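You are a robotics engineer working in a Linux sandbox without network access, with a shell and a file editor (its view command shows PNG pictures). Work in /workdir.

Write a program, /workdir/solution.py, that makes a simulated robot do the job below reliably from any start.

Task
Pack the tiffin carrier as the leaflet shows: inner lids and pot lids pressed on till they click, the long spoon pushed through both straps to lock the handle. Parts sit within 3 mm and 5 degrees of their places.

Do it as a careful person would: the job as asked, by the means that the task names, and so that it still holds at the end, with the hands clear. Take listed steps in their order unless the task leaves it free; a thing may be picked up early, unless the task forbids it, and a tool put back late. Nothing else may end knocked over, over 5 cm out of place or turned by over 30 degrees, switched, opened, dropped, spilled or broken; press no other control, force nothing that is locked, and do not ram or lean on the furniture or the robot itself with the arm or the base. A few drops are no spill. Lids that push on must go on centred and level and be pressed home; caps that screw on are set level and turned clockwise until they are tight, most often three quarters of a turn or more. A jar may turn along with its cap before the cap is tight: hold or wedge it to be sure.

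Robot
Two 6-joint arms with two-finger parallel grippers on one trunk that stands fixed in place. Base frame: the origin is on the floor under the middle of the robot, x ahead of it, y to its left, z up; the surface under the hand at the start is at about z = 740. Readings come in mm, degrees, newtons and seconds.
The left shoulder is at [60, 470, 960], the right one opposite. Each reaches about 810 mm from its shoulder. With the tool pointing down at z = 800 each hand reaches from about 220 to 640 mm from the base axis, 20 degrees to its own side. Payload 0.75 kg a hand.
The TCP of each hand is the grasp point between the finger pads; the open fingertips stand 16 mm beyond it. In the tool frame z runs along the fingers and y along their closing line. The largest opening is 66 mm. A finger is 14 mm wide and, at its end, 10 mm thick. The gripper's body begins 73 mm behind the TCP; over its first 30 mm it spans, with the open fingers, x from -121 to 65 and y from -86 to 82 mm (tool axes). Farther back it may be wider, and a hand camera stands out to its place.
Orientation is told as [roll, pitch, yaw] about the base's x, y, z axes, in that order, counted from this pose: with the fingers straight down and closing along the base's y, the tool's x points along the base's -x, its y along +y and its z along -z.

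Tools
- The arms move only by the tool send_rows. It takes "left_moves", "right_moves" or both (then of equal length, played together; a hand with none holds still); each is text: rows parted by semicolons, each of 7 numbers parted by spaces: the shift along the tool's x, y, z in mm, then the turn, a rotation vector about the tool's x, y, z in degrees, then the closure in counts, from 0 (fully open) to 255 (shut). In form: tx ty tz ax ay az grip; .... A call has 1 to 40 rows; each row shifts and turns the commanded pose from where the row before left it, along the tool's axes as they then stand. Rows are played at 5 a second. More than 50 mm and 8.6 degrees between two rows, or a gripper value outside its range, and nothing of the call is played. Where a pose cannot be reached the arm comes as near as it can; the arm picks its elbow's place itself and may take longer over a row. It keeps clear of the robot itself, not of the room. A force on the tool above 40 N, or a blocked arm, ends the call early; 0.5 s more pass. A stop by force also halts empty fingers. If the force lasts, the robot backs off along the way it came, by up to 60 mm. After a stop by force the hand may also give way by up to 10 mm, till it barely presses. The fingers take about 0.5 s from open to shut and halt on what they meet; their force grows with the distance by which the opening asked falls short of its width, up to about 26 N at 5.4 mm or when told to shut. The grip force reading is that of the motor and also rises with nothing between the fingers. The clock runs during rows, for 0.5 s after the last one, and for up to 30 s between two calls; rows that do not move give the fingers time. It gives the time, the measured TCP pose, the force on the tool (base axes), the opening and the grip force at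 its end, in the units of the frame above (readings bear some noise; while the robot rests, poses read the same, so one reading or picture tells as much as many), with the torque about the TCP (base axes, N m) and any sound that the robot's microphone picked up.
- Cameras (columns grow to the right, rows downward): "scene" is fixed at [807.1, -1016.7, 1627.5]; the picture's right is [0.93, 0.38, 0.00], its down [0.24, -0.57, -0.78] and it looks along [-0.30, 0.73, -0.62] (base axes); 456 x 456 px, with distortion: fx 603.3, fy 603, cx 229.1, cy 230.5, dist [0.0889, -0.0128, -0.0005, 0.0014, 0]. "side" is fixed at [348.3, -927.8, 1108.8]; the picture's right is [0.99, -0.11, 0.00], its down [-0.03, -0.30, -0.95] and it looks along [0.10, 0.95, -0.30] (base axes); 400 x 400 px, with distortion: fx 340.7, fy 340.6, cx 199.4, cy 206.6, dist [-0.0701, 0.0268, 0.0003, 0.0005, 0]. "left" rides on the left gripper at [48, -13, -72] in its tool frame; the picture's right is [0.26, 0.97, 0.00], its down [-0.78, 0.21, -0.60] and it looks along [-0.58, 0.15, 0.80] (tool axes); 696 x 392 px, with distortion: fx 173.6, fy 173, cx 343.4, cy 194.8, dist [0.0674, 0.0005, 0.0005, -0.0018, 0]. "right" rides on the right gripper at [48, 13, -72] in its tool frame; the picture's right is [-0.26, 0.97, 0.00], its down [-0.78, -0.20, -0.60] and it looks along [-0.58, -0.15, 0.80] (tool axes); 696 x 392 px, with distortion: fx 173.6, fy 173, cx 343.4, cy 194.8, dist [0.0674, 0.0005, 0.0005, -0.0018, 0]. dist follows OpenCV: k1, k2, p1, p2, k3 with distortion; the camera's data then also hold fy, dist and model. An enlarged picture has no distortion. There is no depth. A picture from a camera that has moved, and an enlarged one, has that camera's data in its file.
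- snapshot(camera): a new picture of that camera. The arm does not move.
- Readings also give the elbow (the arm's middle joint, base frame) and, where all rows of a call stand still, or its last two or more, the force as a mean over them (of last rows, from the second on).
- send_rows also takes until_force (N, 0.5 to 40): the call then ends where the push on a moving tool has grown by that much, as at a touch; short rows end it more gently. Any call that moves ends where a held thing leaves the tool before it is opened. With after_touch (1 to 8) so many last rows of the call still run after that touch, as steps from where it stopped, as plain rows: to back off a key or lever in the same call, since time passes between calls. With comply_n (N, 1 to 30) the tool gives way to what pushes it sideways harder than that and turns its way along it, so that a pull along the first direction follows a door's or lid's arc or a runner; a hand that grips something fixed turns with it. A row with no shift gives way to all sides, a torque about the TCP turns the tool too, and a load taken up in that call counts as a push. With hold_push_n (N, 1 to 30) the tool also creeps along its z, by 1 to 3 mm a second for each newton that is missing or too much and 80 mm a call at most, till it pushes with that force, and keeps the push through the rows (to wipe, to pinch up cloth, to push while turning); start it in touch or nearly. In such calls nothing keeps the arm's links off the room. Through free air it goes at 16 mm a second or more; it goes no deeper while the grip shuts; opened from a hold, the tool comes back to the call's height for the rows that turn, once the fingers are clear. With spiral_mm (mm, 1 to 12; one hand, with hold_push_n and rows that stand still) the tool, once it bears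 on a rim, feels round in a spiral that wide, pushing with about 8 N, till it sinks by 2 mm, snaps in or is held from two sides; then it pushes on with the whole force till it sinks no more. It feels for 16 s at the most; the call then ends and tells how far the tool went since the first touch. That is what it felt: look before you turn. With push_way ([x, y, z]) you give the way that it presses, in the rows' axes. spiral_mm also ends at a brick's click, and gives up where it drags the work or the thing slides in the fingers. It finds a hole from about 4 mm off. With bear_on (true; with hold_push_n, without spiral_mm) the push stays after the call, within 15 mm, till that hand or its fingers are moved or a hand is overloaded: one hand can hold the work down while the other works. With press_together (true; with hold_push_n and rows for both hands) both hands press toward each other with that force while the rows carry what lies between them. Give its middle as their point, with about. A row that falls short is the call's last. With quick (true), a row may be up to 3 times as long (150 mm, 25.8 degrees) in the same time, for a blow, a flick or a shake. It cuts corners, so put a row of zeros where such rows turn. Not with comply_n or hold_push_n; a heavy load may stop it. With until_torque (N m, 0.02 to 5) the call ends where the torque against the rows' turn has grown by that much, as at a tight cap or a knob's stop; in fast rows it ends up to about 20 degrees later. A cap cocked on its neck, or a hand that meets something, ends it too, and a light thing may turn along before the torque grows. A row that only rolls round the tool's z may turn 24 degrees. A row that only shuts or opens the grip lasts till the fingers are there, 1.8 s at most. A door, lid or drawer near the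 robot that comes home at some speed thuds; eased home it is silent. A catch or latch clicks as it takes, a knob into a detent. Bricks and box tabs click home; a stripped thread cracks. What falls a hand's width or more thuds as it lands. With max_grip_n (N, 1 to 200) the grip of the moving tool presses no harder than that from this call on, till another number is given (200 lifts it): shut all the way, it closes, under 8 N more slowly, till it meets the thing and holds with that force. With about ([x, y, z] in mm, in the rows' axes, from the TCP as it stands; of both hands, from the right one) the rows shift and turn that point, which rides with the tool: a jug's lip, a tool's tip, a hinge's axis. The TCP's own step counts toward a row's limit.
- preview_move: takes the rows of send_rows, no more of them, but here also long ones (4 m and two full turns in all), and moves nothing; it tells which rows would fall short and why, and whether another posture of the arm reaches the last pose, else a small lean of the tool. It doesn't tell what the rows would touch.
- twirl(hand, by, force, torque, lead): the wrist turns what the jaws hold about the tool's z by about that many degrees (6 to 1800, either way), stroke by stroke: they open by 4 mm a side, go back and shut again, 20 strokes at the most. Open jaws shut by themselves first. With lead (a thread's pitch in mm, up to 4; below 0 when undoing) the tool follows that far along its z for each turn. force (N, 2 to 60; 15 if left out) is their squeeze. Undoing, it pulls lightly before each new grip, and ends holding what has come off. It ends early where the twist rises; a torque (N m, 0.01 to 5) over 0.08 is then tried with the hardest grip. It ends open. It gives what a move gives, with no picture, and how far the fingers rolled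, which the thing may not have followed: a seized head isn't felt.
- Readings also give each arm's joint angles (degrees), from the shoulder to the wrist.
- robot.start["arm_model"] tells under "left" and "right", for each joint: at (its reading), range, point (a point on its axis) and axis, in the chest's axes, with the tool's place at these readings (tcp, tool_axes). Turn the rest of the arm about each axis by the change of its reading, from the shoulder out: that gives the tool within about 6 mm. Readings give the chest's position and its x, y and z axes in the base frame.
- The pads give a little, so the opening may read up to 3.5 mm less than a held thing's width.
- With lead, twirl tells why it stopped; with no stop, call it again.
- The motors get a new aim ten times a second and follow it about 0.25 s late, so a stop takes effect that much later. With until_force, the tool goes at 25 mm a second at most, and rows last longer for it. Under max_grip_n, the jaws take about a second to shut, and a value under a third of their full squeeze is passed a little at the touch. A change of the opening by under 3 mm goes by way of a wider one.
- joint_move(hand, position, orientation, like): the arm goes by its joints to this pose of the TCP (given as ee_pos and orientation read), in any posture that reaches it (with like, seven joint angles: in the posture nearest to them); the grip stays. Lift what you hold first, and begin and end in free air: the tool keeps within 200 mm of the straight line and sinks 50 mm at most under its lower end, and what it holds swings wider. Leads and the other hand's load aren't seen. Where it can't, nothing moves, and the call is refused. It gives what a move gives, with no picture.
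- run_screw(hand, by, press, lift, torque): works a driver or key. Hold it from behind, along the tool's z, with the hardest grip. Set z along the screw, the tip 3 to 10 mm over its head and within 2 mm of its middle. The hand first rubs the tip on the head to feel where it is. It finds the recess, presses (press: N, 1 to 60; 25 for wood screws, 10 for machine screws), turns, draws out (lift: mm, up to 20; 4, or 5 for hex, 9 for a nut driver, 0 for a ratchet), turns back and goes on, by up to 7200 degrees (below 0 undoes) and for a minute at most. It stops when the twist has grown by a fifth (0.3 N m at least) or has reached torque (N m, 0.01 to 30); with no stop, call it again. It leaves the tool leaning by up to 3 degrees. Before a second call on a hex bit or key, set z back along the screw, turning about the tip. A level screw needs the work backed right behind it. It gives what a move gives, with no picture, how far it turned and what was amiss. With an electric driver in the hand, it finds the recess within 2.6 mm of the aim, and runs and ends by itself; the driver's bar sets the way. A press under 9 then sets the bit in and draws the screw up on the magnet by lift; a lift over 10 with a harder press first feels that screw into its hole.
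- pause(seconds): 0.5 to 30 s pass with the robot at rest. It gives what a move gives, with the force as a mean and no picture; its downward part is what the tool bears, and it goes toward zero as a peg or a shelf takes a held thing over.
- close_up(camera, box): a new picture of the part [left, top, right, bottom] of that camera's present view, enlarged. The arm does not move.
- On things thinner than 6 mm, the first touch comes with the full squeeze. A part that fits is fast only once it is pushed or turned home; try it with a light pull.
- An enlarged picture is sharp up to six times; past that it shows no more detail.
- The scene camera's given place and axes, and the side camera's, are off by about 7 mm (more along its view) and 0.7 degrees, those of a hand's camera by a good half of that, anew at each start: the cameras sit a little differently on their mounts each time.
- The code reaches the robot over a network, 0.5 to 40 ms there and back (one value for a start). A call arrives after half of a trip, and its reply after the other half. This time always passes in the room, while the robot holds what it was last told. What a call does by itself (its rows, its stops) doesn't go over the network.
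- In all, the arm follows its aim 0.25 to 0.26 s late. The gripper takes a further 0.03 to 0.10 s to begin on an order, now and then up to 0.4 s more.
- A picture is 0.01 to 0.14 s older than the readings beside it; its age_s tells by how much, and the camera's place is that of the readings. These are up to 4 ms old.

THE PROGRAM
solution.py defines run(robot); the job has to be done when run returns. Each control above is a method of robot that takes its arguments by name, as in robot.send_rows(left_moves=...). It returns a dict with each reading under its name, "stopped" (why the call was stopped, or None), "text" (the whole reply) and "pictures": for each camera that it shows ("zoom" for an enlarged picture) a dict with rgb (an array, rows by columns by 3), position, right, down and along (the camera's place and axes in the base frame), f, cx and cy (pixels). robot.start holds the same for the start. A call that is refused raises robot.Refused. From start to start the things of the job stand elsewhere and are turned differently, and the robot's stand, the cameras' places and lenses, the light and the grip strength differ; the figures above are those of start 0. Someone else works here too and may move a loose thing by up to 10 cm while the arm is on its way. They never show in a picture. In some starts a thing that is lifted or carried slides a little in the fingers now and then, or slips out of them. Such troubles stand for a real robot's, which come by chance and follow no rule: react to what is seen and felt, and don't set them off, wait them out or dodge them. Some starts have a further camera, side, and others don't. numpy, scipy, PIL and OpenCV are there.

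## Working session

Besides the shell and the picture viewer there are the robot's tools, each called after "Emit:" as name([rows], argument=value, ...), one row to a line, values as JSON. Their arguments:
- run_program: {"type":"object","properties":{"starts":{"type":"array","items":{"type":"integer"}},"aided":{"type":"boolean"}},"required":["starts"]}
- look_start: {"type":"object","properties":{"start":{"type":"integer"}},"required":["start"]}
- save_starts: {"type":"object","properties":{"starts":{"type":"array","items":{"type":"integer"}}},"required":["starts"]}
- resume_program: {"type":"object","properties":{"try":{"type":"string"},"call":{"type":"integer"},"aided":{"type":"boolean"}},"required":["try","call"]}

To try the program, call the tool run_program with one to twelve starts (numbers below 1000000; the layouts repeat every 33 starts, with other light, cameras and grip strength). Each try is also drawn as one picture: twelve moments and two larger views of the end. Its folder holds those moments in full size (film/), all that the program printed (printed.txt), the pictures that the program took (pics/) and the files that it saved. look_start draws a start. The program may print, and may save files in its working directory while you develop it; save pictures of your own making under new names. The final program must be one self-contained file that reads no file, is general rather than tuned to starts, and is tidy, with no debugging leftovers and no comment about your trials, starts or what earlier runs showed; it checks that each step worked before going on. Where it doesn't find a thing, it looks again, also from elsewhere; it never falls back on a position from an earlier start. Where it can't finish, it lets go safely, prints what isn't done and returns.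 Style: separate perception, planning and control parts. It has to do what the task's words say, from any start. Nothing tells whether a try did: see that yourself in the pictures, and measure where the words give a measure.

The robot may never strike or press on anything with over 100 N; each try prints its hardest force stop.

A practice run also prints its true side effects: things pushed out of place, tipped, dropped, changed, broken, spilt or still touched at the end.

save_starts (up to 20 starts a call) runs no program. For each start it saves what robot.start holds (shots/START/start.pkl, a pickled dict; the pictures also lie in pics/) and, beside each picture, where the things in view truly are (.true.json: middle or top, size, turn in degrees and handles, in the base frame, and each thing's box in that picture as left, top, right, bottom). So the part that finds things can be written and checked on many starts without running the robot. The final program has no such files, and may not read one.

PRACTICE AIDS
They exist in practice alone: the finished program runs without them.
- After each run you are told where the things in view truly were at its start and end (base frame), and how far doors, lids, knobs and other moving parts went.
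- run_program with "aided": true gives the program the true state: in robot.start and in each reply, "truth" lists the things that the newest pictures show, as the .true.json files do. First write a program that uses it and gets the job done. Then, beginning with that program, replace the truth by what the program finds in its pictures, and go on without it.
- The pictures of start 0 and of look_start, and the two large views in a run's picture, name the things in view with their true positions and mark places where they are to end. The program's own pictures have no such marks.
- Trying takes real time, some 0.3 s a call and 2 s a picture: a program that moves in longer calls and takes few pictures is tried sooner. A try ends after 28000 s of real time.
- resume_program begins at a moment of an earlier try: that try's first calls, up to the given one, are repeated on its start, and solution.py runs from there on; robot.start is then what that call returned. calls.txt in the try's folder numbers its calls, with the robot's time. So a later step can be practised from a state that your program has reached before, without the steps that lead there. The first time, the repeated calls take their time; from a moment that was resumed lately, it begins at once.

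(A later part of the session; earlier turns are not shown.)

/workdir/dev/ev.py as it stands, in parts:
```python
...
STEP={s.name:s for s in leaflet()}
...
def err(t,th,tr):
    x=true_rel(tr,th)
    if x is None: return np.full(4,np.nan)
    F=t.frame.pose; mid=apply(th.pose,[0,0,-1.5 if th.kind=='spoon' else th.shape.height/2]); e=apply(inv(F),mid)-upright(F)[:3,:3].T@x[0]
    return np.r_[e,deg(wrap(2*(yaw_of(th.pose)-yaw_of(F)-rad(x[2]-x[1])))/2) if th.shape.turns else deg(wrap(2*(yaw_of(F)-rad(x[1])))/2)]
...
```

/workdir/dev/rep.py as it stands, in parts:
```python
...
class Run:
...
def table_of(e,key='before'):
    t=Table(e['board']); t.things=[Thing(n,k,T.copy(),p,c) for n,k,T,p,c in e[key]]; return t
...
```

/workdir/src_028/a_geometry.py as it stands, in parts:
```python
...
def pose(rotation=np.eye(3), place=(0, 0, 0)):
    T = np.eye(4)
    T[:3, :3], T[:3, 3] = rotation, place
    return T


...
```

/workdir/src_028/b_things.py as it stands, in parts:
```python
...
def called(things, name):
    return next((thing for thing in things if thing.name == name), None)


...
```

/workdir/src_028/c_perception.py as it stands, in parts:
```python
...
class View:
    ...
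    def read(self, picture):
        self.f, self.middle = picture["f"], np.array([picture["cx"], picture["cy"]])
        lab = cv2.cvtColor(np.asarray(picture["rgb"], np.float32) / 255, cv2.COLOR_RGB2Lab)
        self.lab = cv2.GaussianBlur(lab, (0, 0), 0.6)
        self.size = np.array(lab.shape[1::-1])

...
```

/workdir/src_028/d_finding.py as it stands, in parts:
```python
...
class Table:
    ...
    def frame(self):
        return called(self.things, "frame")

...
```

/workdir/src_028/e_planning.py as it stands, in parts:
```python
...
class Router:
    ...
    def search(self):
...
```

```bash
cd /workdir; cat dev/ev.py | head -40; cat dev/pv.py | head -30; head -2 dev/truthworld.py; grep -h inspect runs/028_start17/log.txt | cut -c1-170; grep -h inspect runs/028_start13/log.txt | cut -c1-170
```

```text
# ev.py runs... : replay the all-round fits and compare with the truth
exec(open('/workdir/dev/rep.py').read())
import warnings; warnings.simplefilter('ignore')
STEP={s.name:s for s in leaflet()}
def true_rel(tr,th):
    c=[t for t in tr if NAME.get(t['name'],t['name']) in (th.name,th.kind)]; f=[t for t in tr if t['name']=='carrier frame']
    if not c or not f: return None
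    t=min(c,key=lambda t:norm(np.array(t['centre'])-th.place)); return np.array(t['centre'])-[*f[0]['centre'][:2],750],f[0]['yaw'],t['yaw']
def err(t,th,tr):
    x=true_rel(tr,th)
    if x is None: return np.full(4,np.nan)
    F=t.frame.pose; mid=apply(th.pose,[0,0,-1.5 if th.kind=='spoon' else th.shape.height/2]); e=apply(inv(F),mid)-upright(F)[:3,:3].T@x[0]
    return np.r_[e,deg(wrap(2*(yaw_of(th.pose)-yaw_of(F)-rad(x[2]-x[1])))/2) if th.shape.turns else deg(wrap(2*(yaw_of(F)-rad(x[1])))/2)]
def replay(r,n,e,use=(0,1)):
    views=r.views(e['views']); t=table_of(e); th=t.things[e['thing']]; tr=sum((v.truth or [] for v in views),[]); t0=time.time()
    row=dict(run=r.name,n=n,step=e['step'],what='look' if th.packed else 'hover',logged=err(table_of(e,'after'),table_of(e,'after').things[e['thing']],tr))
    s=all_round(t,views[:2],[views[2+k] for k in use],th,e['spread'],e['pivot'],e['step']); row.update(new=err(t,th,tr),ag=s.agreement,time=time.time()-t0,tiers=[err(t,x,tr) for x in t.things if x.packed and x.kind=='tier']); return row
def table(rows):
  for what in('hover','look'):
    for st in STEP:
        R=[x for x in rows if x['what']==what and x['step']==st]
        if R:
            T=[x['tiers'][-1][:2] for x in R if x['tiers']] or [[0,0]]
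            print(what,st[:12].ljust(12),len(R),*['%s %s max %s'%(k[:3],np.nanmean([x[k] for x in R],0),np.nanmax(np.abs([x[k] for x in R]),0)) for k in('logged','new')],'top',np.nanmean(T,0),np.nanmax(np.abs(T),0),'%.1fs'%np.mean([x['time'] for x in R]))
if __name__=='__main__':
  from multiprocessing import Pool
  def job(name): r=Run(name); return [replay(r,n,e) for n,e in r.round]
  rows=sum(Pool(2).map(job,sys.argv[1:]),[]); pickle.dump(rows,open('/tmp/ev.pkl','wb')); table(rows)
import sys,time; sys.path.insert(0,'/workdir/dev')
from data import *
from scipy.optimize import least_squares
exec(''.join(open('/workdir/'+f).read() for f in ['src/a_geometry.py','src/b_things.py','src/c_perception.py','src/d_finding.py','src/e_planning.py','src/f_control.py','src/g_job.py','dev/truthworld.py']))
np.set_printoptions(precision=1,suppress=True,linewidth=200)
def toolpose(r,h): return pose(Rotation.from_euler('xyz',r[h+'_orientation'],degrees=True).as_matrix()@DOWN[:3,:3],r[h+'_ee_pos'])
def survey(run):
    log,pics=load(run); st=log[0][2]
    def told(h):
        m0=inv(toolpose(st,h))@camera_pose(st['pictures'][h])
        return m0@twist(np.median([untwist(inv(m0)@inv(toolpose(p['read'],h))@camera_pose(p)) for p in pics if p['cam']==h],0))
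    models={h:ArmModel(h,told(h)) for h in('left','right')}
    V={h:[View(p,models[h],p['read'][h+'_grip_width']) for p in pics if p['cam']==h and 'dist' not in p][:11] for h in models}
    truth={(t['name'],tuple(t['centre'])):t for p in pics+[st] for t in p['truth'] or []}
    return models,V,list(truth.values())
def draw(view,matches=(),k=1,hulls=False):
    im=(255*cv2.cvtColor(view.lab,cv2.COLOR_Lab2BGR).clip(0,1)**.8).astype(np.uint8); im=cv2.resize(im,None,fx=k,fy=k,interpolation=cv2.INTER_CUBIC)
    for m in matches:
        if m.view is view:
            ok=((np.abs(m.offsets)<2)&(m.strengths>.25)).any(1)
            for p,o in zip(m.pixels,ok): cv2.circle(im,tuple((((p+.5)*k-.5)*16).astype(int)),12,(0,255,0) if o else (0,0,255),-1,cv2.LINE_AA,4)
    if hulls:
        for h in finger_hulls(round(view.opening)):
            c=np.concatenate([np.linspace(a,b,12) for a in h.corners for b in h.corners]); C=apply(inv(view.model.mount()),c); C=C[C[:,2]>5]
            cv2.polylines(im,[cv2.convexHull((view.pixels(C)*k).astype(np.int32))],True,(0,255,255),1)
    return im
def sheet(ims,cols,out='/tmp/m.png',scale=1):
    h=max(i.shape[0] for i in ims); w=max(i.shape[1] for i in ims); ims=[np.pad(i,((0,h-i.shape[0]),(0,w-i.shape[1]),(0,0))) for i in ims]
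    while len(ims)%cols: ims.append(ims[0]*0)
    cv2.imwrite(out,cv2.resize(np.vstack([np.hstack(ims[i:i+cols]) for i in range(0,len(ims),cols)]),None,fx=scale,fy=scale,interpolation=cv2.INTER_AREA))
KIND={'carrier frame':'frame','carrier handle':'handle','long spoon':'spoon','spoon rest':'rest','inner lid':'inner lid','pot lid':'pot lid','carrier lid':'carrier lid'}
NAME={'spice powder pot':'spice pot','carrier frame':'frame','carrier handle':'handle','long spoon':'spoon','spoon rest':'rest'}
[81 145]    inspect False stack -2,3 | (-1.7 4.3 1.8) 2.8 TRUE(-2.1 2.9 2.0) tilt 3 frame (413.0 71.0) -91.0 W3 WFAIL6 101/82 424/82 =433/94
[92 170]    inspect False stack -2,3 | (-1.4 4.1 3.9) 2.0 TRUE(-2.1 2.9 2.0) tilt 3 frame (413.0 71.0) -91.0 43/97 WFAIL2 WFAIL3 81/100 257/89 =257/89
[115 186]    inspect True stack -1,1 | (-0.2 0.3 0.7) 0.5 TRUE(-1.0 1.0 0.0) tilt 0 frame (413.0 73.0) -91.0 W3 WFAIL2 86/98 420/65 =419/82
[155 240]    inspect True stack 0,0 -1,1 | (0.4 0.3 0.9) 0.5 TRUE(0.0 0.0 0.0) tilt 0 frame (413.0 73.0) -91.0 W3 WFAIL1 162/79 350/68 =355/88
[196 286]    inspect True stack -1,2 -1,1 | (-1.7 0.8 1.0) 0.0 TRUE(-1.0 2.0 0.5) tilt 0 frame (413.0 73.0) -91.0 W1 WFAIL7 224/91 118/95 =120/92
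[241 339]    inspect True stack -2,1 -1,2 -1,1 | (-2.0 0.2 1.5) 0.6 TRUE(-2.0 0.9 0.0) tilt 0 frame (413.0 73.0) -91.0 W3 WFAIL8 237/77 344/79 =345/89
[282 386]    inspect True stack -2,1 -1,2 -1,1 | (-1.8 0.6 1.3) 0.2 TRUE(-2.0 1.0 0.5) tilt 0 frame (413.0 73.0) -91.0 W1 W5 224/93 137/95 =136/95
[327 434]    inspect True stack -2,-0 -1,1 -1,-0 -2,-0 | (-1.9 0.5 0.6) 0.1 TRUE(-2.0 -0.0 0.0) tilt 0 frame (414.0 73.0) -91.0 W2 WFAIL2 161/85 319/89 =315/89
[400 553]    inspect True stack -2,-0 -1,1 -1,-0 -2,-0 | (-1.6 0.2 1.0) 0.3 TRUE(-1.7 -0.8 0.5) tilt 0 frame (414.0 73.0) -91.0 W0 W3 120/85 262/98 =264/97
[473 678]    inspect True stack -2,-0 -1,1 -1,-0 -2,-0 | (-1.9 0.2 0.9) 0.5 TRUE(-2.3 -0.1 0.5) tilt 0 frame (414.0 73.0) -91.0 W2 W5 360/76 362/94 =362/97
[544 777]    inspect True stack -2,-0 -1,1 -1,-0 -2,-0 | (-1.8 -0.1 0.5) 0.1 TRUE(-1.7 -0.7 0.0) tilt 0 frame (414.0 73.0) -91.0 W2 W4 220/81 101/99 =100/99
[637 894]    inspect False stack -2,-0 -1,1 -1,-0 -2,-0 | (2.0 1.5 0.3) 0.3 TRUE(3.7 0.8 0.0) tilt 0 frame (414.0 73.0) -91.0 W2 W4 151/93 145/97 =141/98
[646 908]    inspect False stack -2,-0 -1,1 -1,-0 -2,-0 | (2.6 0.7 0.5) 0.3 TRUE(3.7 1.0 0.0) tilt 0 frame (414.0 73.0) -91.0 239/74 W4 W4 156/87 124/100 =122/100
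[669 926]    inspect True stack -2,0 -1,1 -1,0 -1,0 | (-0.6 0.7 0.5) 0.2 TRUE(-0.3 0.0 0.0) tilt 0 frame (414.0 73.0) -91.0 W3 W3 163/87 122/98 =121/100
[678 941]    inspect True stack -2,-0 -1,1 -1,-0 -1,-0 | (-1.3 0.0 0.7) 0.4 TRUE(-1.7 -0.8 0.0) tilt 0 frame (414.0 73.0) -91.0 304/79 W3 W6 169/91 99/96 =103/96
[723 993]    inspect True stack -2,-0 -1,1 -1,-0 -2,-1 | (-2.3 0.0 0.8) 0.3 TRUE(-2.0 -0.0 0.0) tilt 0 frame (414.0 73.0) -91.0 W2 WFAIL3 103/88 319/74 =327/87
[769 1054]    inspect True stack -2,-0 -1,1 -1,-0 -2,-1 | (1.1 -0.2 -0.7) 0.3 TRUE(-1.0 -1.0 0.0) tilt 0 frame (414.0 73.0) -91.0 W3 WFAIL2 58/100 422/72 =431/80
[854 1119]    inspect True stack -2,-0 -1,1 -1,-0 -2,-1 | (-0.0 0.6 0.4) 0.3 TRUE(-0.0 0.2 -3.0) tilt 11 frame (414.0 73.0) -91.0 W2 W1 637/75 FAIL391/57 =FAIL387/59
[76 142]    inspect True stack 1,0 | (1.1 0.0 0.1) 0.2 TRUE(1.0 0.0 0.0) tilt 0 frame (415.0 70.0) -90.0 W3 W3 118/98 589/85 =590/94
[118 198]    inspect True stack -0,-1 0,0 | (0.4 -1.0 0.7) 0.3 TRUE(-0.0 -1.0 0.0) tilt 0 frame (415.0 70.0) -90.0 W2 W2 172/89 467/76 =463/90
[161 262]    inspect True stack -1,-2 -1,-1 | (-1.1 -1.6 1.1) 0.0 TRUE(-1.0 -2.0 0.5) tilt 0 frame (415.0 70.0) -90.0 W2 W2 194/98 127/93 =129/93
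[206 319]    inspect True stack -2,-2 -1,-2 -1,-1 | (-1.2 -1.2 1.1) 0.2 TRUE(-1.9 -2.1 0.0) tilt 0 frame (415.0 70.0) -90.0 W2 W4 233/94 439/83 =434/97
[247 366]    inspect True stack -2,-2 -1,-2 -1,-1 | (-2.1 -1.6 1.1) 0.2 TRUE(-2.0 -2.0 0.5) tilt 0 frame (415.0 70.0) -90.0 W2 W2 201/93 142/94 =142/95
[287 412]    inspect True stack -2,-2 -1,-2 -1,-1 -2,-2 | (-1.6 -1.6 0.5) 0.2 TRUE(-2.0 -2.0 0.0) tilt 0 frame (415.0 70.0) -90.0 W1 W2 151/90 446/92 =447/93
[360 532]    inspect True stack -2,-2 -1,-2 -1,-1 -2,-2 | (-1.1 -0.5 0.4) 0.8 TRUE(-0.7 -1.4 0.5) tilt 0 frame (415.0 70.0) -90.0 W2 W3 226/93 268/87 =268/87
[405 585]    inspect True stack -2,-2 -1,-2 -1,-1 -2,-2 | (-1.5 -0.8 1.1) 0.0 TRUE(-1.3 -0.4 0.5) tilt 0 frame (415.0 70.0) -90.0 W1 W2 313/87 422/90 =379/97
[476 683]    inspect True stack -2,-2 -1,-2 -1,-1 -2,-2 | (-1.8 -0.6 0.5) 0.1 TRUE(-0.7 -1.1 0.0) tilt 0 frame (415.0 70.0) -90.0 W2 W3 221/93 105/100 =105/98
[554 791]    inspect True stack -2,-2 -1,-2 -1,-1 -2,-2 | (-1.6 -2.1 0.8) 0.1 TRUE(-1.3 -1.8 0.0) tilt 0 frame (415.0 70.0) -90.0 W2 W3 159/98 138/100 =139/100
[563 806]    inspect True stack -2,-2 -1,-2 -1,-1 -2,-2 | (-1.7 -0.4 0.6) 0.2 TRUE(-0.7 -0.6 0.0) tilt 0 frame (415.0 70.0) -90.0 279/88 W3 W4 166/90 100/98 =104/97
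[608 861]    inspect True stack -2,-2 -1,-2 -0,-1 -2,-2 | (-2.1 -0.6 0.2) 0.8 TRUE(-2.0 -1.0 0.0) tilt 0 frame (415.0 70.0) -90.0 W0 W7 115/93 248/77 =268/94
[650 920]    inspect True stack -2,-2 -1,-2 0,-1 -2,-2 | (-0.6 -0.7 -1.1) 0.3 TRUE(-1.0 -1.0 0.0) tilt 0 frame (415.0 70.0) -90.0 W2 W2 108/87 673/80 =681/83
[735 980]    inspect True stack -2,-2 -1,-2 0,-1 -2,-2 | (-1.6 0.7 -2.7) 10.7 TRUE(-2.0 0.0 -3.0) tilt 11 frame (415.0 70.0) -90.0 W3 W2 609/77 254/84 =244/86
```

```bash
cd /workdir; cat > /tmp/b1.py <<'E'
import sys,re,glob,numpy as np
np.set_printoptions(precision=1,suppress=True,linewidth=200)
rows=[]
for f in sorted(glob.glob('/workdir/runs/02[678]_start*/log.txt')):
    s=f.split('/')[3]; bear=None; tiers=[]
    for l in open(f):
        m=re.search(r'== pick (.*?) (left|right) rating \S+ tilt (\S+) heading (\S+)>(\S+) ?(again)?',l)
        if m: name,side,tilt,h,ag=m[1],m[2],m[3],float(m[4] if m[6] else m[5]),bool(m[6]); bear=None; nb=0
        m=re.search(r'align\* \((\S+) (\S+) \S+\) ERR\((\S+) (\S+)',l)
        if m: err=np.array([float(m[3]),float(m[4])])
        m=re.search(r'bear \S+ \((\S+) (\S+) (\S+)\) F',l)
        if m: bear=np.array([float(m[1]),float(m[2])]); nb+=1
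        m=re.search(r'inspect (\w+) stack (.*) \| \((\S+) (\S+) \S+\).*TRUE\((\S+) (\S+) .*frame \(.*\) (\S+)',l)
        if m and bear is not None:
            y=np.radians(float(m[7])); R=np.array([[np.cos(y),-np.sin(y)],[np.sin(y),np.cos(y)]])
            k='pot lid' if 'pot' in name and 'lid' in name else name.split()[-1] if 'lid' not in name else name
            rows.append(dict(s=s,k=k,name=name,side=side,h=h,again=ag,nb=nb,est=R@[float(m[3]),float(m[4])],true=R@[float(m[5]),float(m[6])],bear=bear,err=err)); bear=None
for k in('tier','pot','carrier lid'):
  for side in('left','right'):
    R=[r for r in rows if r['k']==k and r['side']==side and r['s'].startswith('028') and np.abs(r['true']).max()<3.5]
    print(k,side,len(R),*['%s %s±%s'%(x,np.mean([r[x] for r in R],0),np.std([r[x] for r in R],0)) for x in('est','true','bear','err')])
for r in rows:
    if r['k'] in('tier','pot','carrier lid') and r['s'].startswith('028'): print(r['s'][4:],r['name'][:7],r['side'][0],'h%d'%r['h'],'again'*r['again'],'n',r['nb'],'est',r['est'],'true',r['true'],'bear',r['bear'],'err',r['err'])
E
python3 /tmp/b1.py
```

```text
tier left 25 est [-0.4  0.5]±[0.8 0.9] true [-0.4  0.6]±[0.9 1.1] bear [-0.3  0.1]±[0.4 0.3] err [ 0.4 -0.5]±[0.5 0.5]
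tier right 18 est [0.1 0.1]±[1.3 1.1] true [-0.   0.2]±[0.9 0.8] bear [-0.3 -0.4]±[0.5 0.6] err [ 0.2 -0.1]±[0.6 0.6]
pot left 8 est [-0.1  1.1]±[0.7 0.9] true [-0.3  0.9]±[1. 1.] bear [0.2 0.5]±[0.4 0.7] err [0.1 0.3]±[0.8 0.7]
pot right 13 est [-0.   0.6]±[0.9 1. ] true [-0.2  0.7]±[0.9 0.9] bear [-0.1 -0. ]±[0.5 0.5] err [ 0.1 -0.4]±[0.6 0.9]
carrier lid left 5 est [-0.2  1.3]±[0.5 0.8] true [-0.2  1.2]±[0.8 0.7] bear [0.5 0.1]±[0.2 0.2] err [ 0.5 -0.5]±[0.4 0.4]
carrier lid right 5 est [-0.7  0.4]±[0.7 0.9] true [-0.8  0.8]±[0.8 1.1] bear [0.1 0.3]±[0.4 0.2] err [-0.  -0.3]±[0.4 0.5]
start1 rice ti r h61  n 4 est [-0.2  0.6] true [0. 0.] bear [ 0.1 -0.2] err [-0.9 -1.1]
start11 rice ti r h50  n 4 est [-0.8  0.2] true [-1.  1.] bear [-1.9 -1.6] err [ 0.4 -0.4]
start11 dal tie l h-91  n 1 est [-0.5 -0. ] true [-1.  1.] bear [-0.1  0.2] err [ 0.1 -0.4]
start11 rasam t l h-41  n 2 est [-1.2  0.3] true [-1.  1.] bear [-0.7  0.1] err [ 0.5 -0.1]
start11 empty t l h-40  n 2 est [-1.   1.3] true [-1.  1.] bear [ 0.3 -0.2] err [ 0.5 -0.5]
start11 cashew  l h-55  n 2 est [-0.6  0.2] true [-1.1 -0.3] bear [0.1 0.5] err [0.6 0.7]
start11 spice p l h-45  n 1 est [-0.8  0.2] true [-1.1  0.3] bear [-0.2 -0. ] err [ 1.2 -0.3]
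start11 carrier l h-19  n 1 est [-0.9  1.4] true [-1.  1.] bear [ 0.  -0.1] err [ 0.5 -0.2]
start13 rice ti r h50  n 1 est [ 0.  -1.1] true [ 0. -1.] bear [ 0.  -0.9] err [ 0.3 -0.2]
start13 dal tie l h-90  n 1 est [-1.  -0.4] true [-1. -0.] bear [-0.7 -0. ] err [ 1.1 -1.4]
start13 rasam t l h-90  n 2 est [-1.2  1.2] true [-2.1  1.9] bear [-0.7  0.2] err [ 1.  -1.9]
start13 empty t l h-39  n 1 est [-1.6  1.6] true [-2.  2.] bear [-0.3 -0.4] err [ 0.8 -1.1]
start13 cashew  l h-4  n 2 est [-0.5  1.1] true [-1.4  0.7] bear [0.3 0.2] err [0.3 0.3]
start13 spice p l h-49  n 2 est [-0.8  1.5] true [-0.4  1.3] bear [-0.2 -0.3] err [ 0.3 -0.7]
start13 carrier l h-19  n 2 est [-0.6  2.1] true [-1.  2.] bear [0.5 0.3] err [ 1.1 -0.4]
start14 rice ti r h91  n 3 est [0.5 0.9] true [0. 0.] bear [-0.8 -0.8] err [-0.3  0.8]
start14 dal tie l h-39  n 1 est [0.2 0.7] true [-0.  1.] bear [0.2 0.6] err [ 0.6 -0.2]
start14 rasam t l h-39  n 2 est [0.3 1.5] true [-0.  2.] bear [0.3 0.3] err [ 0.6 -0.7]
start14 empty t r h91  n 1 est [0.2 1.4] true [-0.  1.] bear [-0.5  0.4] err [ 0.8 -0.5]
start14 cashew  r h3  n 3 est [0.4 1.3] true [-0.6  0.7] bear [-0.3  0. ] err [ 0.5 -0.4]
start14 spice p r h61  n 3 est [1.2 2.2] true [1.3 2.3] bear [ 0.3 -0. ] err [-0.5 -0.9]
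start14 spice p r h62 again n 4 est [-1.   0.1] true [-1.   1.3] bear [ 0.6 -0.7] err [ 0.1 -1.8]
start14 carrier r h22  n 1 est [0.4 1.1] true [-0.  1.] bear [0.4 0.2] err [ 0.1 -0.4]
start15 rice ti r h90  n 2 est [0.8 0.1] true [ 1. -1.] bear [-0.2 -0.9] err [-0.4  0.3]
start15 dal tie l h-41  n 4 est [-0.8  0.1] true [-1.  0.] bear [-1.2  1. ] err [0.9 0.8]
start15 rasam t l h-40  n 3 est [-1.6  1.6] true [-1.1  2. ] bear [-1.   0.1] err [ 0.4 -0.9]
start15 empty t r h89  n 2 est [-0.9  1.1] true [-1.  1.] bear [-0.5  0.7] err [ 0.4 -0.6]
start15 cashew  r h4  n 1 est [-0.6 -0.1] true [-1.1  0.6] bear [-1.   0.3] err [ 0.4 -1.4]
start15 spice p r h93  n 4 est [-1.3 -0.2] true [-1.9  2.3] bear [-0.1 -0.6] err [ 0.2 -1.7]
start15 carrier r h17  n 1 est [-1.8  1.8] true [-2.   2.9] bear [-0.5  0.7] err [ 0.4 -1.2]
start17 rice ti r h50  n 2 est [4.3 1.6] true [2.9 2. ] bear [ 0.1 -0.9] err [ 0.  -1.3]
start17 rice ti l h-91 again n 1 est [0.3 0.2] true [1. 1.] bear [0.4 0.2] err [ 1.2 -1.3]
start17 dal tie l h-91  n 1 est [ 0.3 -0.4] true [0. 0.] bear [-0.4  0.4] err [-0.2 -0.3]
start17 rasam t l h-90  n 2 est [0.2 2. ] true [0.9 2. ] bear [-0.7  0. ] err [-0.2 -0.6]
start17 empty t l h-40  n 2 est [0.5 1.9] true [0. 2.] bear [ 0.2 -0.3] err [-0.  -0.5]
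start17 cashew  l h-55  n 2 est [0.2 1.6] true [-0.8  1.7] bear [0.6 0.7] err [0.9 0.3]
start17 spice p l h-50  n 2 est [0.2 1.9] true [-0.1  2.3] bear [-0.1  1.3] err [ 0.2 -0.5]
start17 carrier l h-19  n 2 est [0.  2.3] true [0. 2.] bear [0.5 0.3] err [ 0.4 -0.6]
start20 rice ti r h90  n 3 est [0.2 0.7] true [0. 0.] bear [-0.8 -0.9] err [ 0.9 -0.1]
start20 dal tie l h-101  n 1 est [ 1.1 -0.1] true [1. 0.] bear [-0.3  0.4] err [-0.9 -0.4]
start20 rasam t l h-40  n 1 est [ 1.2 -1.1] true [ 1. -1.] bear [-0.6 -0.3] err [ 0.1 -0.3]
start20 empty t r h92  n 1 est [ 1.  -0.9] true [ 0. -1.] bear [ 0.4 -0.6] err [ 1.4 -0.1]
start20 cashew  r h10  n 1 est [1.7 0.3] true [ 1.  -0.3] bear [-0.   0.7] err [0.7 1. ]
start20 spice p r h95  n 2 est [-0.1  0.3] true [-0.5  0.3] bear [-0.5 -0.1] err [ 1.2 -0.2]
start20 carrier l h-20  n 2 est [-0.   0.6] true [-0.  1.] bear [ 0.7 -0.2] err [ 0.6 -1.2]
start21 rice ti r h90  n 2 est [1.3 0.5] true [1. 0.] bear [-0.3 -0.7] err [0.7 0.1]
start21 dal tie l h-41  n 1 est [0.5 0.9] true [0. 0.] bear [0.2 0.1] err [ 1.1 -0.6]
start21 rasam t l h-40  n 3 est [-0.4  2. ] true [-1.  2.] bear [-0.1  0.1] err [ 1.  -0.4]
start21 empty t r h110  n 1 est [-0.7  1.7] true [-1.  1.] bear [ 0.1 -0. ] err [0.4 0.6]
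start21 cashew  r h0  n 4 est [0.5 1. ] true [ 0.1 -0.3] bear [-0.   0.6] err [0.3 0.7]
start21 spice p r h60  n 1 est [-0.9  2.6] true [-0.3  1.3] bear [0.1 0.4] err [-0.2  0.2]
start21 carrier r h17  n 1 est [-0.3 -0.8] true [-1. -0.] bear [0.5 0.3] err [0.3 0. ]
start30 rice ti r h90  n 1 est [ 0.1 -0. ] true [0. 0.] bear [-0.2 -0.8] err [-0.1  0.3]
start30 dal tie l h-41  n 1 est [-0.  -0.3] true [-0. -1.] bear [-0.1  0.1] err [ 0.3 -0.5]
start30 rasam t l h-41  n 1 est [-1.1 -0.2] true [-1.  0.] bear [-1.   0.2] err [-0.2 -0.3]
start30 empty t r h88  n 1 est [-1.2 -0.1] true [-1.  0.] bear [-0.7  0.4] err [-0.4 -0.5]
start30 cashew  r h3  n 4 est [ 0.8 -1. ] true [ 1.3 -0.3] bear [ 0.6 -0.4] err [-0.6 -0.7]
start30 spice p r h92  n 3 est [-1.5 -0.1] true [-0.5  0.3] bear [-1.  -0.5] err [-1.  -1.1]
start30 carrier r h16  n 3 est [-0.7  0.1] true [0. 0.] bear [0.2 0. ] err [-0.8 -0.5]
start5 rice ti r h49  n 1 est [ 0.  -0.7] true [0. 0.] bear [-0.5 -0.4] err [-0.6 -0.3]
start6 rice ti r h51  n 1 est [-0.2 -0.7] true [0. 0.] bear [-0.5 -0.1] err [ 0.8 -0.1]
start6 dal tie l h40  n 1 est [-0.8 -1.5] true [-1. -2.] bear [-0.7 -0.1] err [0.5 0.5]
start6 rasam t l h-39  n 1 est [-0.3 -0.1] true [ 0. -1.] bear [-0.3 -0. ] err [ 0.5 -0.1]
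start6 empty t l h-38  n 1 est [-0.6  0.6] true [0. 0.] bear [-0.7 -0.3] err [ 0.4 -0.4]
start6 cashew  l h-4  n 4 est [0.7 2.6] true [0.5 1.7] bear [0.6 1.7] err [-1.   1.2]
start6 spice p l h-48  n 3 est [1. 0.] true [ 1.8 -0.7] bear [ 0.7 -0.2] err [-1.3  1.3]
start6 carrier l h-18  n 1 est [0.4 0.1] true [1. 0.] bear [ 0.6 -0. ] err [-0.1 -0. ]
start8 rice ti r h89  n 1 est [-2.  -2.9] true [0. 0.] bear [0.4 0.6] err [0.4 0.7]
start8 dal tie l h-40  n 1 est [-0.3  0.3] true [-0.  1.] bear [-0.1  0.4] err [ 0.6 -0.8]
start8 rasam t l h-50  n 1 est [-1.5  0.7] true [-1.  1.] bear [-0.6  0.3] err [ 0.3 -0.6]
start8 empty t r h101  n 1 est [-0.7  0.2] true [-1. -0.] bear [0.2 0.2] err [-0.2  0.6]
start8 cashew  r h-1  n 1 est [-0.2  1. ] true [-0.   0.7] bear [-0.3  0.7] err [-0.3  1.2]
start8 spice p r h60  n 1 est [0.5 0.5] true [-0.5  0.3] bear [ 0.4 -0.4] err [ 0.7 -0.1]
start8 carrier r h18  n 4 est [-0.9 -0.2] true [-1. -0.] bear [-0.2  0.5] err [-0.2  0.4]
```

```bash
cd /workdir; cat >> /tmp/b1.py <<'E'
print('-----')
import itertools
PAR={'dal tier':'rice tier','rasam tier':'dal tier','empty tier':'rasam tier','cashew pot':'empty tier','spice pot':'empty tier','carrier lid':'empty tier'}
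for g,com,c0 in itertools.product((0,.25,.4),(0,1),((0,0),(-.35,.45))):
    res=[]
    for s,R in itertools.groupby(rows,lambda r:r['s']):
        if not s.startswith('028'): continue
        b={0:np.array(c0,float),'left':np.array(c0,float),'right':np.array(c0,float)}; last={}
        for r in R:
            if r['k'] not in('tier','pot','carrier lid'): 
                if r['k']=='inner lid': last[[n for n in('rasam tier','dal tier') if n in last][0]]=r['est']
                continue
            p=0.5*last.get(PAR.get(r['name']),np.zeros(2)); k=0 if com else r['side']
            if np.abs(r['true']).max()<2.8:
                res.append(r['true']-p-b[k]); b[k]=b[k]+g*np.clip(r['est']-p-b[k],-1.5,1.5)
            last[r['name']]=r['est']
    res=np.array(res); print(g,com,c0,len(res),res.mean(0),'%.2f'%np.sqrt((res**2).sum(1).mean()))
E
python3 /tmp/b1.py | sed -n '/-----/,$p'
```

```text
-----
0 0 (0, 0) 72 [-0.1  0.3] 1.14
0 0 (-0.35, 0.45) 72 [ 0.2 -0.2] 1.14
0 1 (0, 0) 72 [-0.1  0.3] 1.14
0 1 (-0.35, 0.45) 72 [ 0.2 -0.2] 1.14
0.25 0 (0, 0) 72 [-0.1  0.2] 1.14
0.25 0 (-0.35, 0.45) 72 [ 0.1 -0.1] 1.14
0.25 1 (0, 0) 72 [-0.1  0.2] 1.16
0.25 1 (-0.35, 0.45) 72 [ 0.1 -0.1] 1.17
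0.4 0 (0, 0) 72 [-0.1  0.2] 1.16
0.4 0 (-0.35, 0.45) 72 [ 0.  -0.1] 1.17
0.4 1 (0, 0) 72 [-0.1  0.1] 1.20
0.4 1 (-0.35, 0.45) 72 [ 0.  -0.1] 1.20
```

```bash
cd /workdir; cat > /tmp/a1.py <<'E'
__name__='x'
exec(open('/workdir/dev/ev.py').read())
out={}
for d in sorted(glob.glob('/workdir/runs/028_start*')):
    r=Run(d.split('/')[-1])
    for n,e in r.round:
        t=table_of(e,'after'); th=t.things[e['thing']]
        if not th.packed: continue
        tr=sum((r.pics[v['index']]['truth'] or [] for v in e['views']),[])
        w={"dal tier's inner lid":['dal tier'],"rasam tier's inner lid":['rasam tier'],"spice pot's lid":["cashew pot's lid","cashew pot","empty tier"],"spice pot":["cashew pot"]}.get(e['step'],[])
        for name in w:
            x=called(t.things,name); er=err(t,x,tr)[:2]; est=(inv(t.frame.pose@STEP[name].seat)@x.pose)[:2,3]
            out.setdefault((e['step'],name),[]).append(np.r_[est,er])
for k,v in out.items():
    v=np.array(v); print(k,len(v),'err mean',np.nanmean(v[:,2:],0),'sd',np.nanstd(v[:,2:],0),'max',np.nanmax(np.abs(v[:,2:]),0)); print('    est',norm(v[:,:2],axis=1)); print('   true',norm(v[:,:2]-v[:,2:],axis=1))
E
python3 /tmp/a1.py
```

```text
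("dal tier's inner lid", 'dal tier') 10 err mean [-0.3 -0. ] sd [0.5 0.4] max [1.2 1.1]
    est [1.9 2.1 2.  1.4 2.  1.6 1.2 1.3 1.5 0.9]
   true [2.2 2.2 2.2 1.4 2.2 1.  0.  1.4 1.4 1. ]
("rasam tier's inner lid", 'rasam tier') 10 err mean [-0.4  0.1] sd [0.5 0.3] max [1.2 0.4]
    est [1.5 2.7 2.5 2.7 1.9 1.2 2.8 2.4 1.4 1. ]
   true [1.4 2.8 2.  2.8 2.3 1.4 2.2 2.2 1.  0.9]
('spice pot', 'cashew pot') 12 err mean [0.3 0.2] sd [1.1 0.5] max [2. 1.]
    est [0.9 1.3 0.8 0.8 1.4 1.8 2.1 1.7 1.2 1.7 2.9 0.3]
   true [1.  1.7 1.  0.8 2.  2.2 1.7 1.5 0.4 0.6 1.7 0.9]
("spice pot's lid", "cashew pot's lid") 18 err mean [0.4 0.5] sd [1.  0.6] max [1.9 1.6]
    est [0.7 1.9 0.1 0.5 0.4 0.6 0.2 3.7 2.6 2.2 2.3 2.7 0.7 0.3 0.3 2.  1.2 1.1]
   true [0.7 1.4 1.7 1.9 1.8 1.8 1.7 5.5 1.8 1.9 2.  2.8 0.4 0.3 0.3 1.6 0.7 0.5]
("spice pot's lid", 'cashew pot') 18 err mean [0.1 0.5] sd [0.9 0.7] max [2.2 2.6]
    est [0.5 1.8 1.4 1.4 1.4 1.4 1.4 2.1 1.8 1.7 1.5 1.3 0.8 0.9 0.9 2.2 1.  0.5]
   true [0.7 1.4 1.7 1.9 1.8 1.8 1.7 5.5 1.8 1.9 2.  2.9 0.4 0.3 0.3 1.6 0.7 0.5]
("spice pot's lid", 'empty tier') 18 err mean [0.4 0. ] sd [0.7 0.4] max [1.6 0.9]
    est [1.3 2.6 0.7 1.1 1.  1.1 0.5 2.1 2.4 2.1 2.1 0.8 1.1 1.1 1.2 2.5 0.8 0.9]
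   true [1.4 2.8 2.  2.  2.  2.  2.  2.8 2.  2.  1.  1.  1.  1.  1.  2.  0.  0. ]
```

```bash
cd /workdir; cat > /tmp/d1.py <<'E'
import re,glob,sys
for f in sorted(glob.glob('runs/02[3678]_start*/log.txt')):
    L=open(f).read().split('\n'); last=''; name=''; seen=False
    for i,l in enumerate(L):
        m=re.search(r'== pick (.*?) (left|right) rating',l)
        if m: name=m[1]; seen=False
        if 'MISHAP' in l and not seen and not re.search('not where it was|has been moved',l):
            seen=True; prev=[x for x in L[max(0,i-6):i] if re.search('grasp:|lifted|route|align|bear|glide|inspect|put down',x)]
            print(f.split('/')[1],name,'|',re.sub(r' +',' ',l)[:75],'| after:',re.sub(r' +',' ',prev[-1])[:50] if prev else '')
        if 'SET BACK' in l: print(f.split('/')[1],name,'SET BACK')
E
python3 /tmp/d1.py
```

```text
023_start0 spoon | [620 863] MISHAP the spoon is not in the fingers  | after: [620 863] grasp: seen-survey (-2.1 1.4 -1.4) tool 
023_start10 rasam tier | [173 261] MISHAP stopped in row 10 (left hand): the held thing left the too | after: [172 258] lifted hand(1.5 -1.9 -1.3)(-1.0 0.2 0.7)
023_start10 rasam tier | [224 362] MISHAP stopped in row 8 (left hand): the held thing left the tool | after: [222 359] grasp: seen-survey (-0.5 0.2 0.7) tool e
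023_start10 carrier lid | [557 828] MISHAP stopped in row 33 (right hand): the held thing left the to | after: [556 820] lifted hand(-0.5 1.1 0.2)(0.0 -0.0 1.1) 
023_start16 cashew pot | [273 404] MISHAP stopped in row 16 (right hand): the held thing left the to | after: [272 400] lifted hand(5.0 -4.2 -1.6)(-2.4 -5.5 4.1
023_start18 handle | [568 759] MISHAP the handle doesn't go in  | after: [568 759] bear 0 (1.4 0.9 9.8) F (1.2 -0.2 10.0)
023_start4 handle | [657 932] MISHAP the handle doesn't go in  | after: [657 932] bear 0 (2.7 0.0 8.6) F (0.0 0.4 6.9)
026_start11 spoon | [873 1230] MISHAP the spoon does not show on the carrier W2 W5 667/71 FAIL3 | after: [867 1227] glide (0.1 0.8 0.0)
026_start11 spoon | [960 1386] MISHAP the spoon is not in the fingers  | after: [960 1386] grasp: seen-survey (2.3 1.5 -2.2) tool 
026_start11 spoon | [1007 1467] MISHAP the spoon does not show on the carrier 2886/66 484/69 W1 | after: [960 1386] grasp: seen-survey (2.3 1.5 -2.2) tool 
026_start12 handle | [657 947] MISHAP the handle does not show on the carrier W1 W1 100/99 FAIL6 | after: [651 945] bear 0 (-0.2 0.0 5.1) F (0.4 0.4 0.9)
026_start19 handle | [933 1352] MISHAP the handle does not show on the carrier W4 W2 96/94 FAIL7 | after: [927 1349] bear 0 (0.9 0.7 4.3) F (0.3 -0.5 4.3)
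026_start2 spoon | [716 918] MISHAP the spoon does not show on the carrier W2 W6 586/79 FAIL37 | after: [710 915] glide (0.4 1.1 0.6)
026_start23 carrier lid | [657 914] MISHAP the carrier lid does not show on the carrier FAIL276/59 W1 | after: [647 893] inspect False stack -2,-1 -1,0 -1,-1 -2,
026_start27 handle | [700 1066] MISHAP the handle does not show on the carrier W1 WFAIL5 69/92 F | after: [694 1063] bear 0 (0.6 -1.7 3.4) F (1.3 -0.4 7.5)
026_start28 empty tier | [252 367] MISHAP the empty tier is not in the fingers  | after: [250 364] grasp: seen-survey (0.6 0.9 4.0) tool er
026_start28 spoon | [893 1387] MISHAP stopped in row 16 (right hand): the held thing left the t | after: [892 1382] route 43 high 21
026_start30 pot lid | [506 695] MISHAP no hand can bring the carrier lid to its place  | after: [506 695] inspect True stack 0,-1 0,-1 1,0 0,-2 | 
026_start31 handle | [561 805] MISHAP no hand can bring the spoon to its place  | after: [561 805] inspect True stack -1,0 -1,0 -1,0 -1,0 |
026_start7 spice pot | [457 839] MISHAP the spice pot is not in the fingers  | after: [455 836] grasp: seen-survey (-2.5 0.5 1.4) tool e
028_start1 rice tier | [53 125] MISHAP stopped in row 5 (right hand): the arm was blocked; the com | after: [52 120] route 47 high 30
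028_start1 dal tier | [200 368] MISHAP stopped in row 5 (left hand): the held thing left the tool | after: [199 364] align (-36.5 0.7 14.6) ERR(-1.6 0.0 1.6)
028_start11 rasam tier | [189 285] MISHAP the rasam tier is not in the fingers  | after: [187 282] grasp: seen-survey (-0.3 0.3 1.7) tool e
028_start21 rasam tier | [179 272] MISHAP the rasam tier is not in the fingers  | after: [177 269] grasp: seen-survey (-0.8 0.4 1.7) tool e
028_start5 dal tier | [190 388] MISHAP the dal tier was not found 2738/72 5291/74 3907/75 | after: [76 142] inspect True stack 0,0 | (0.7 -0.0 0.1) 0
028_start8 rice tier | [51 119] MISHAP the rice tier is not in the fingers  | after: [49 116] grasp: seen-survey (-1.0 -0.3 -0.3) tool 
028_start8 dal tier | [195 388] MISHAP the dal tier is not in the fingers  | after: [193 385] grasp: seen-survey (0.1 1.5 0.7) tool er
```

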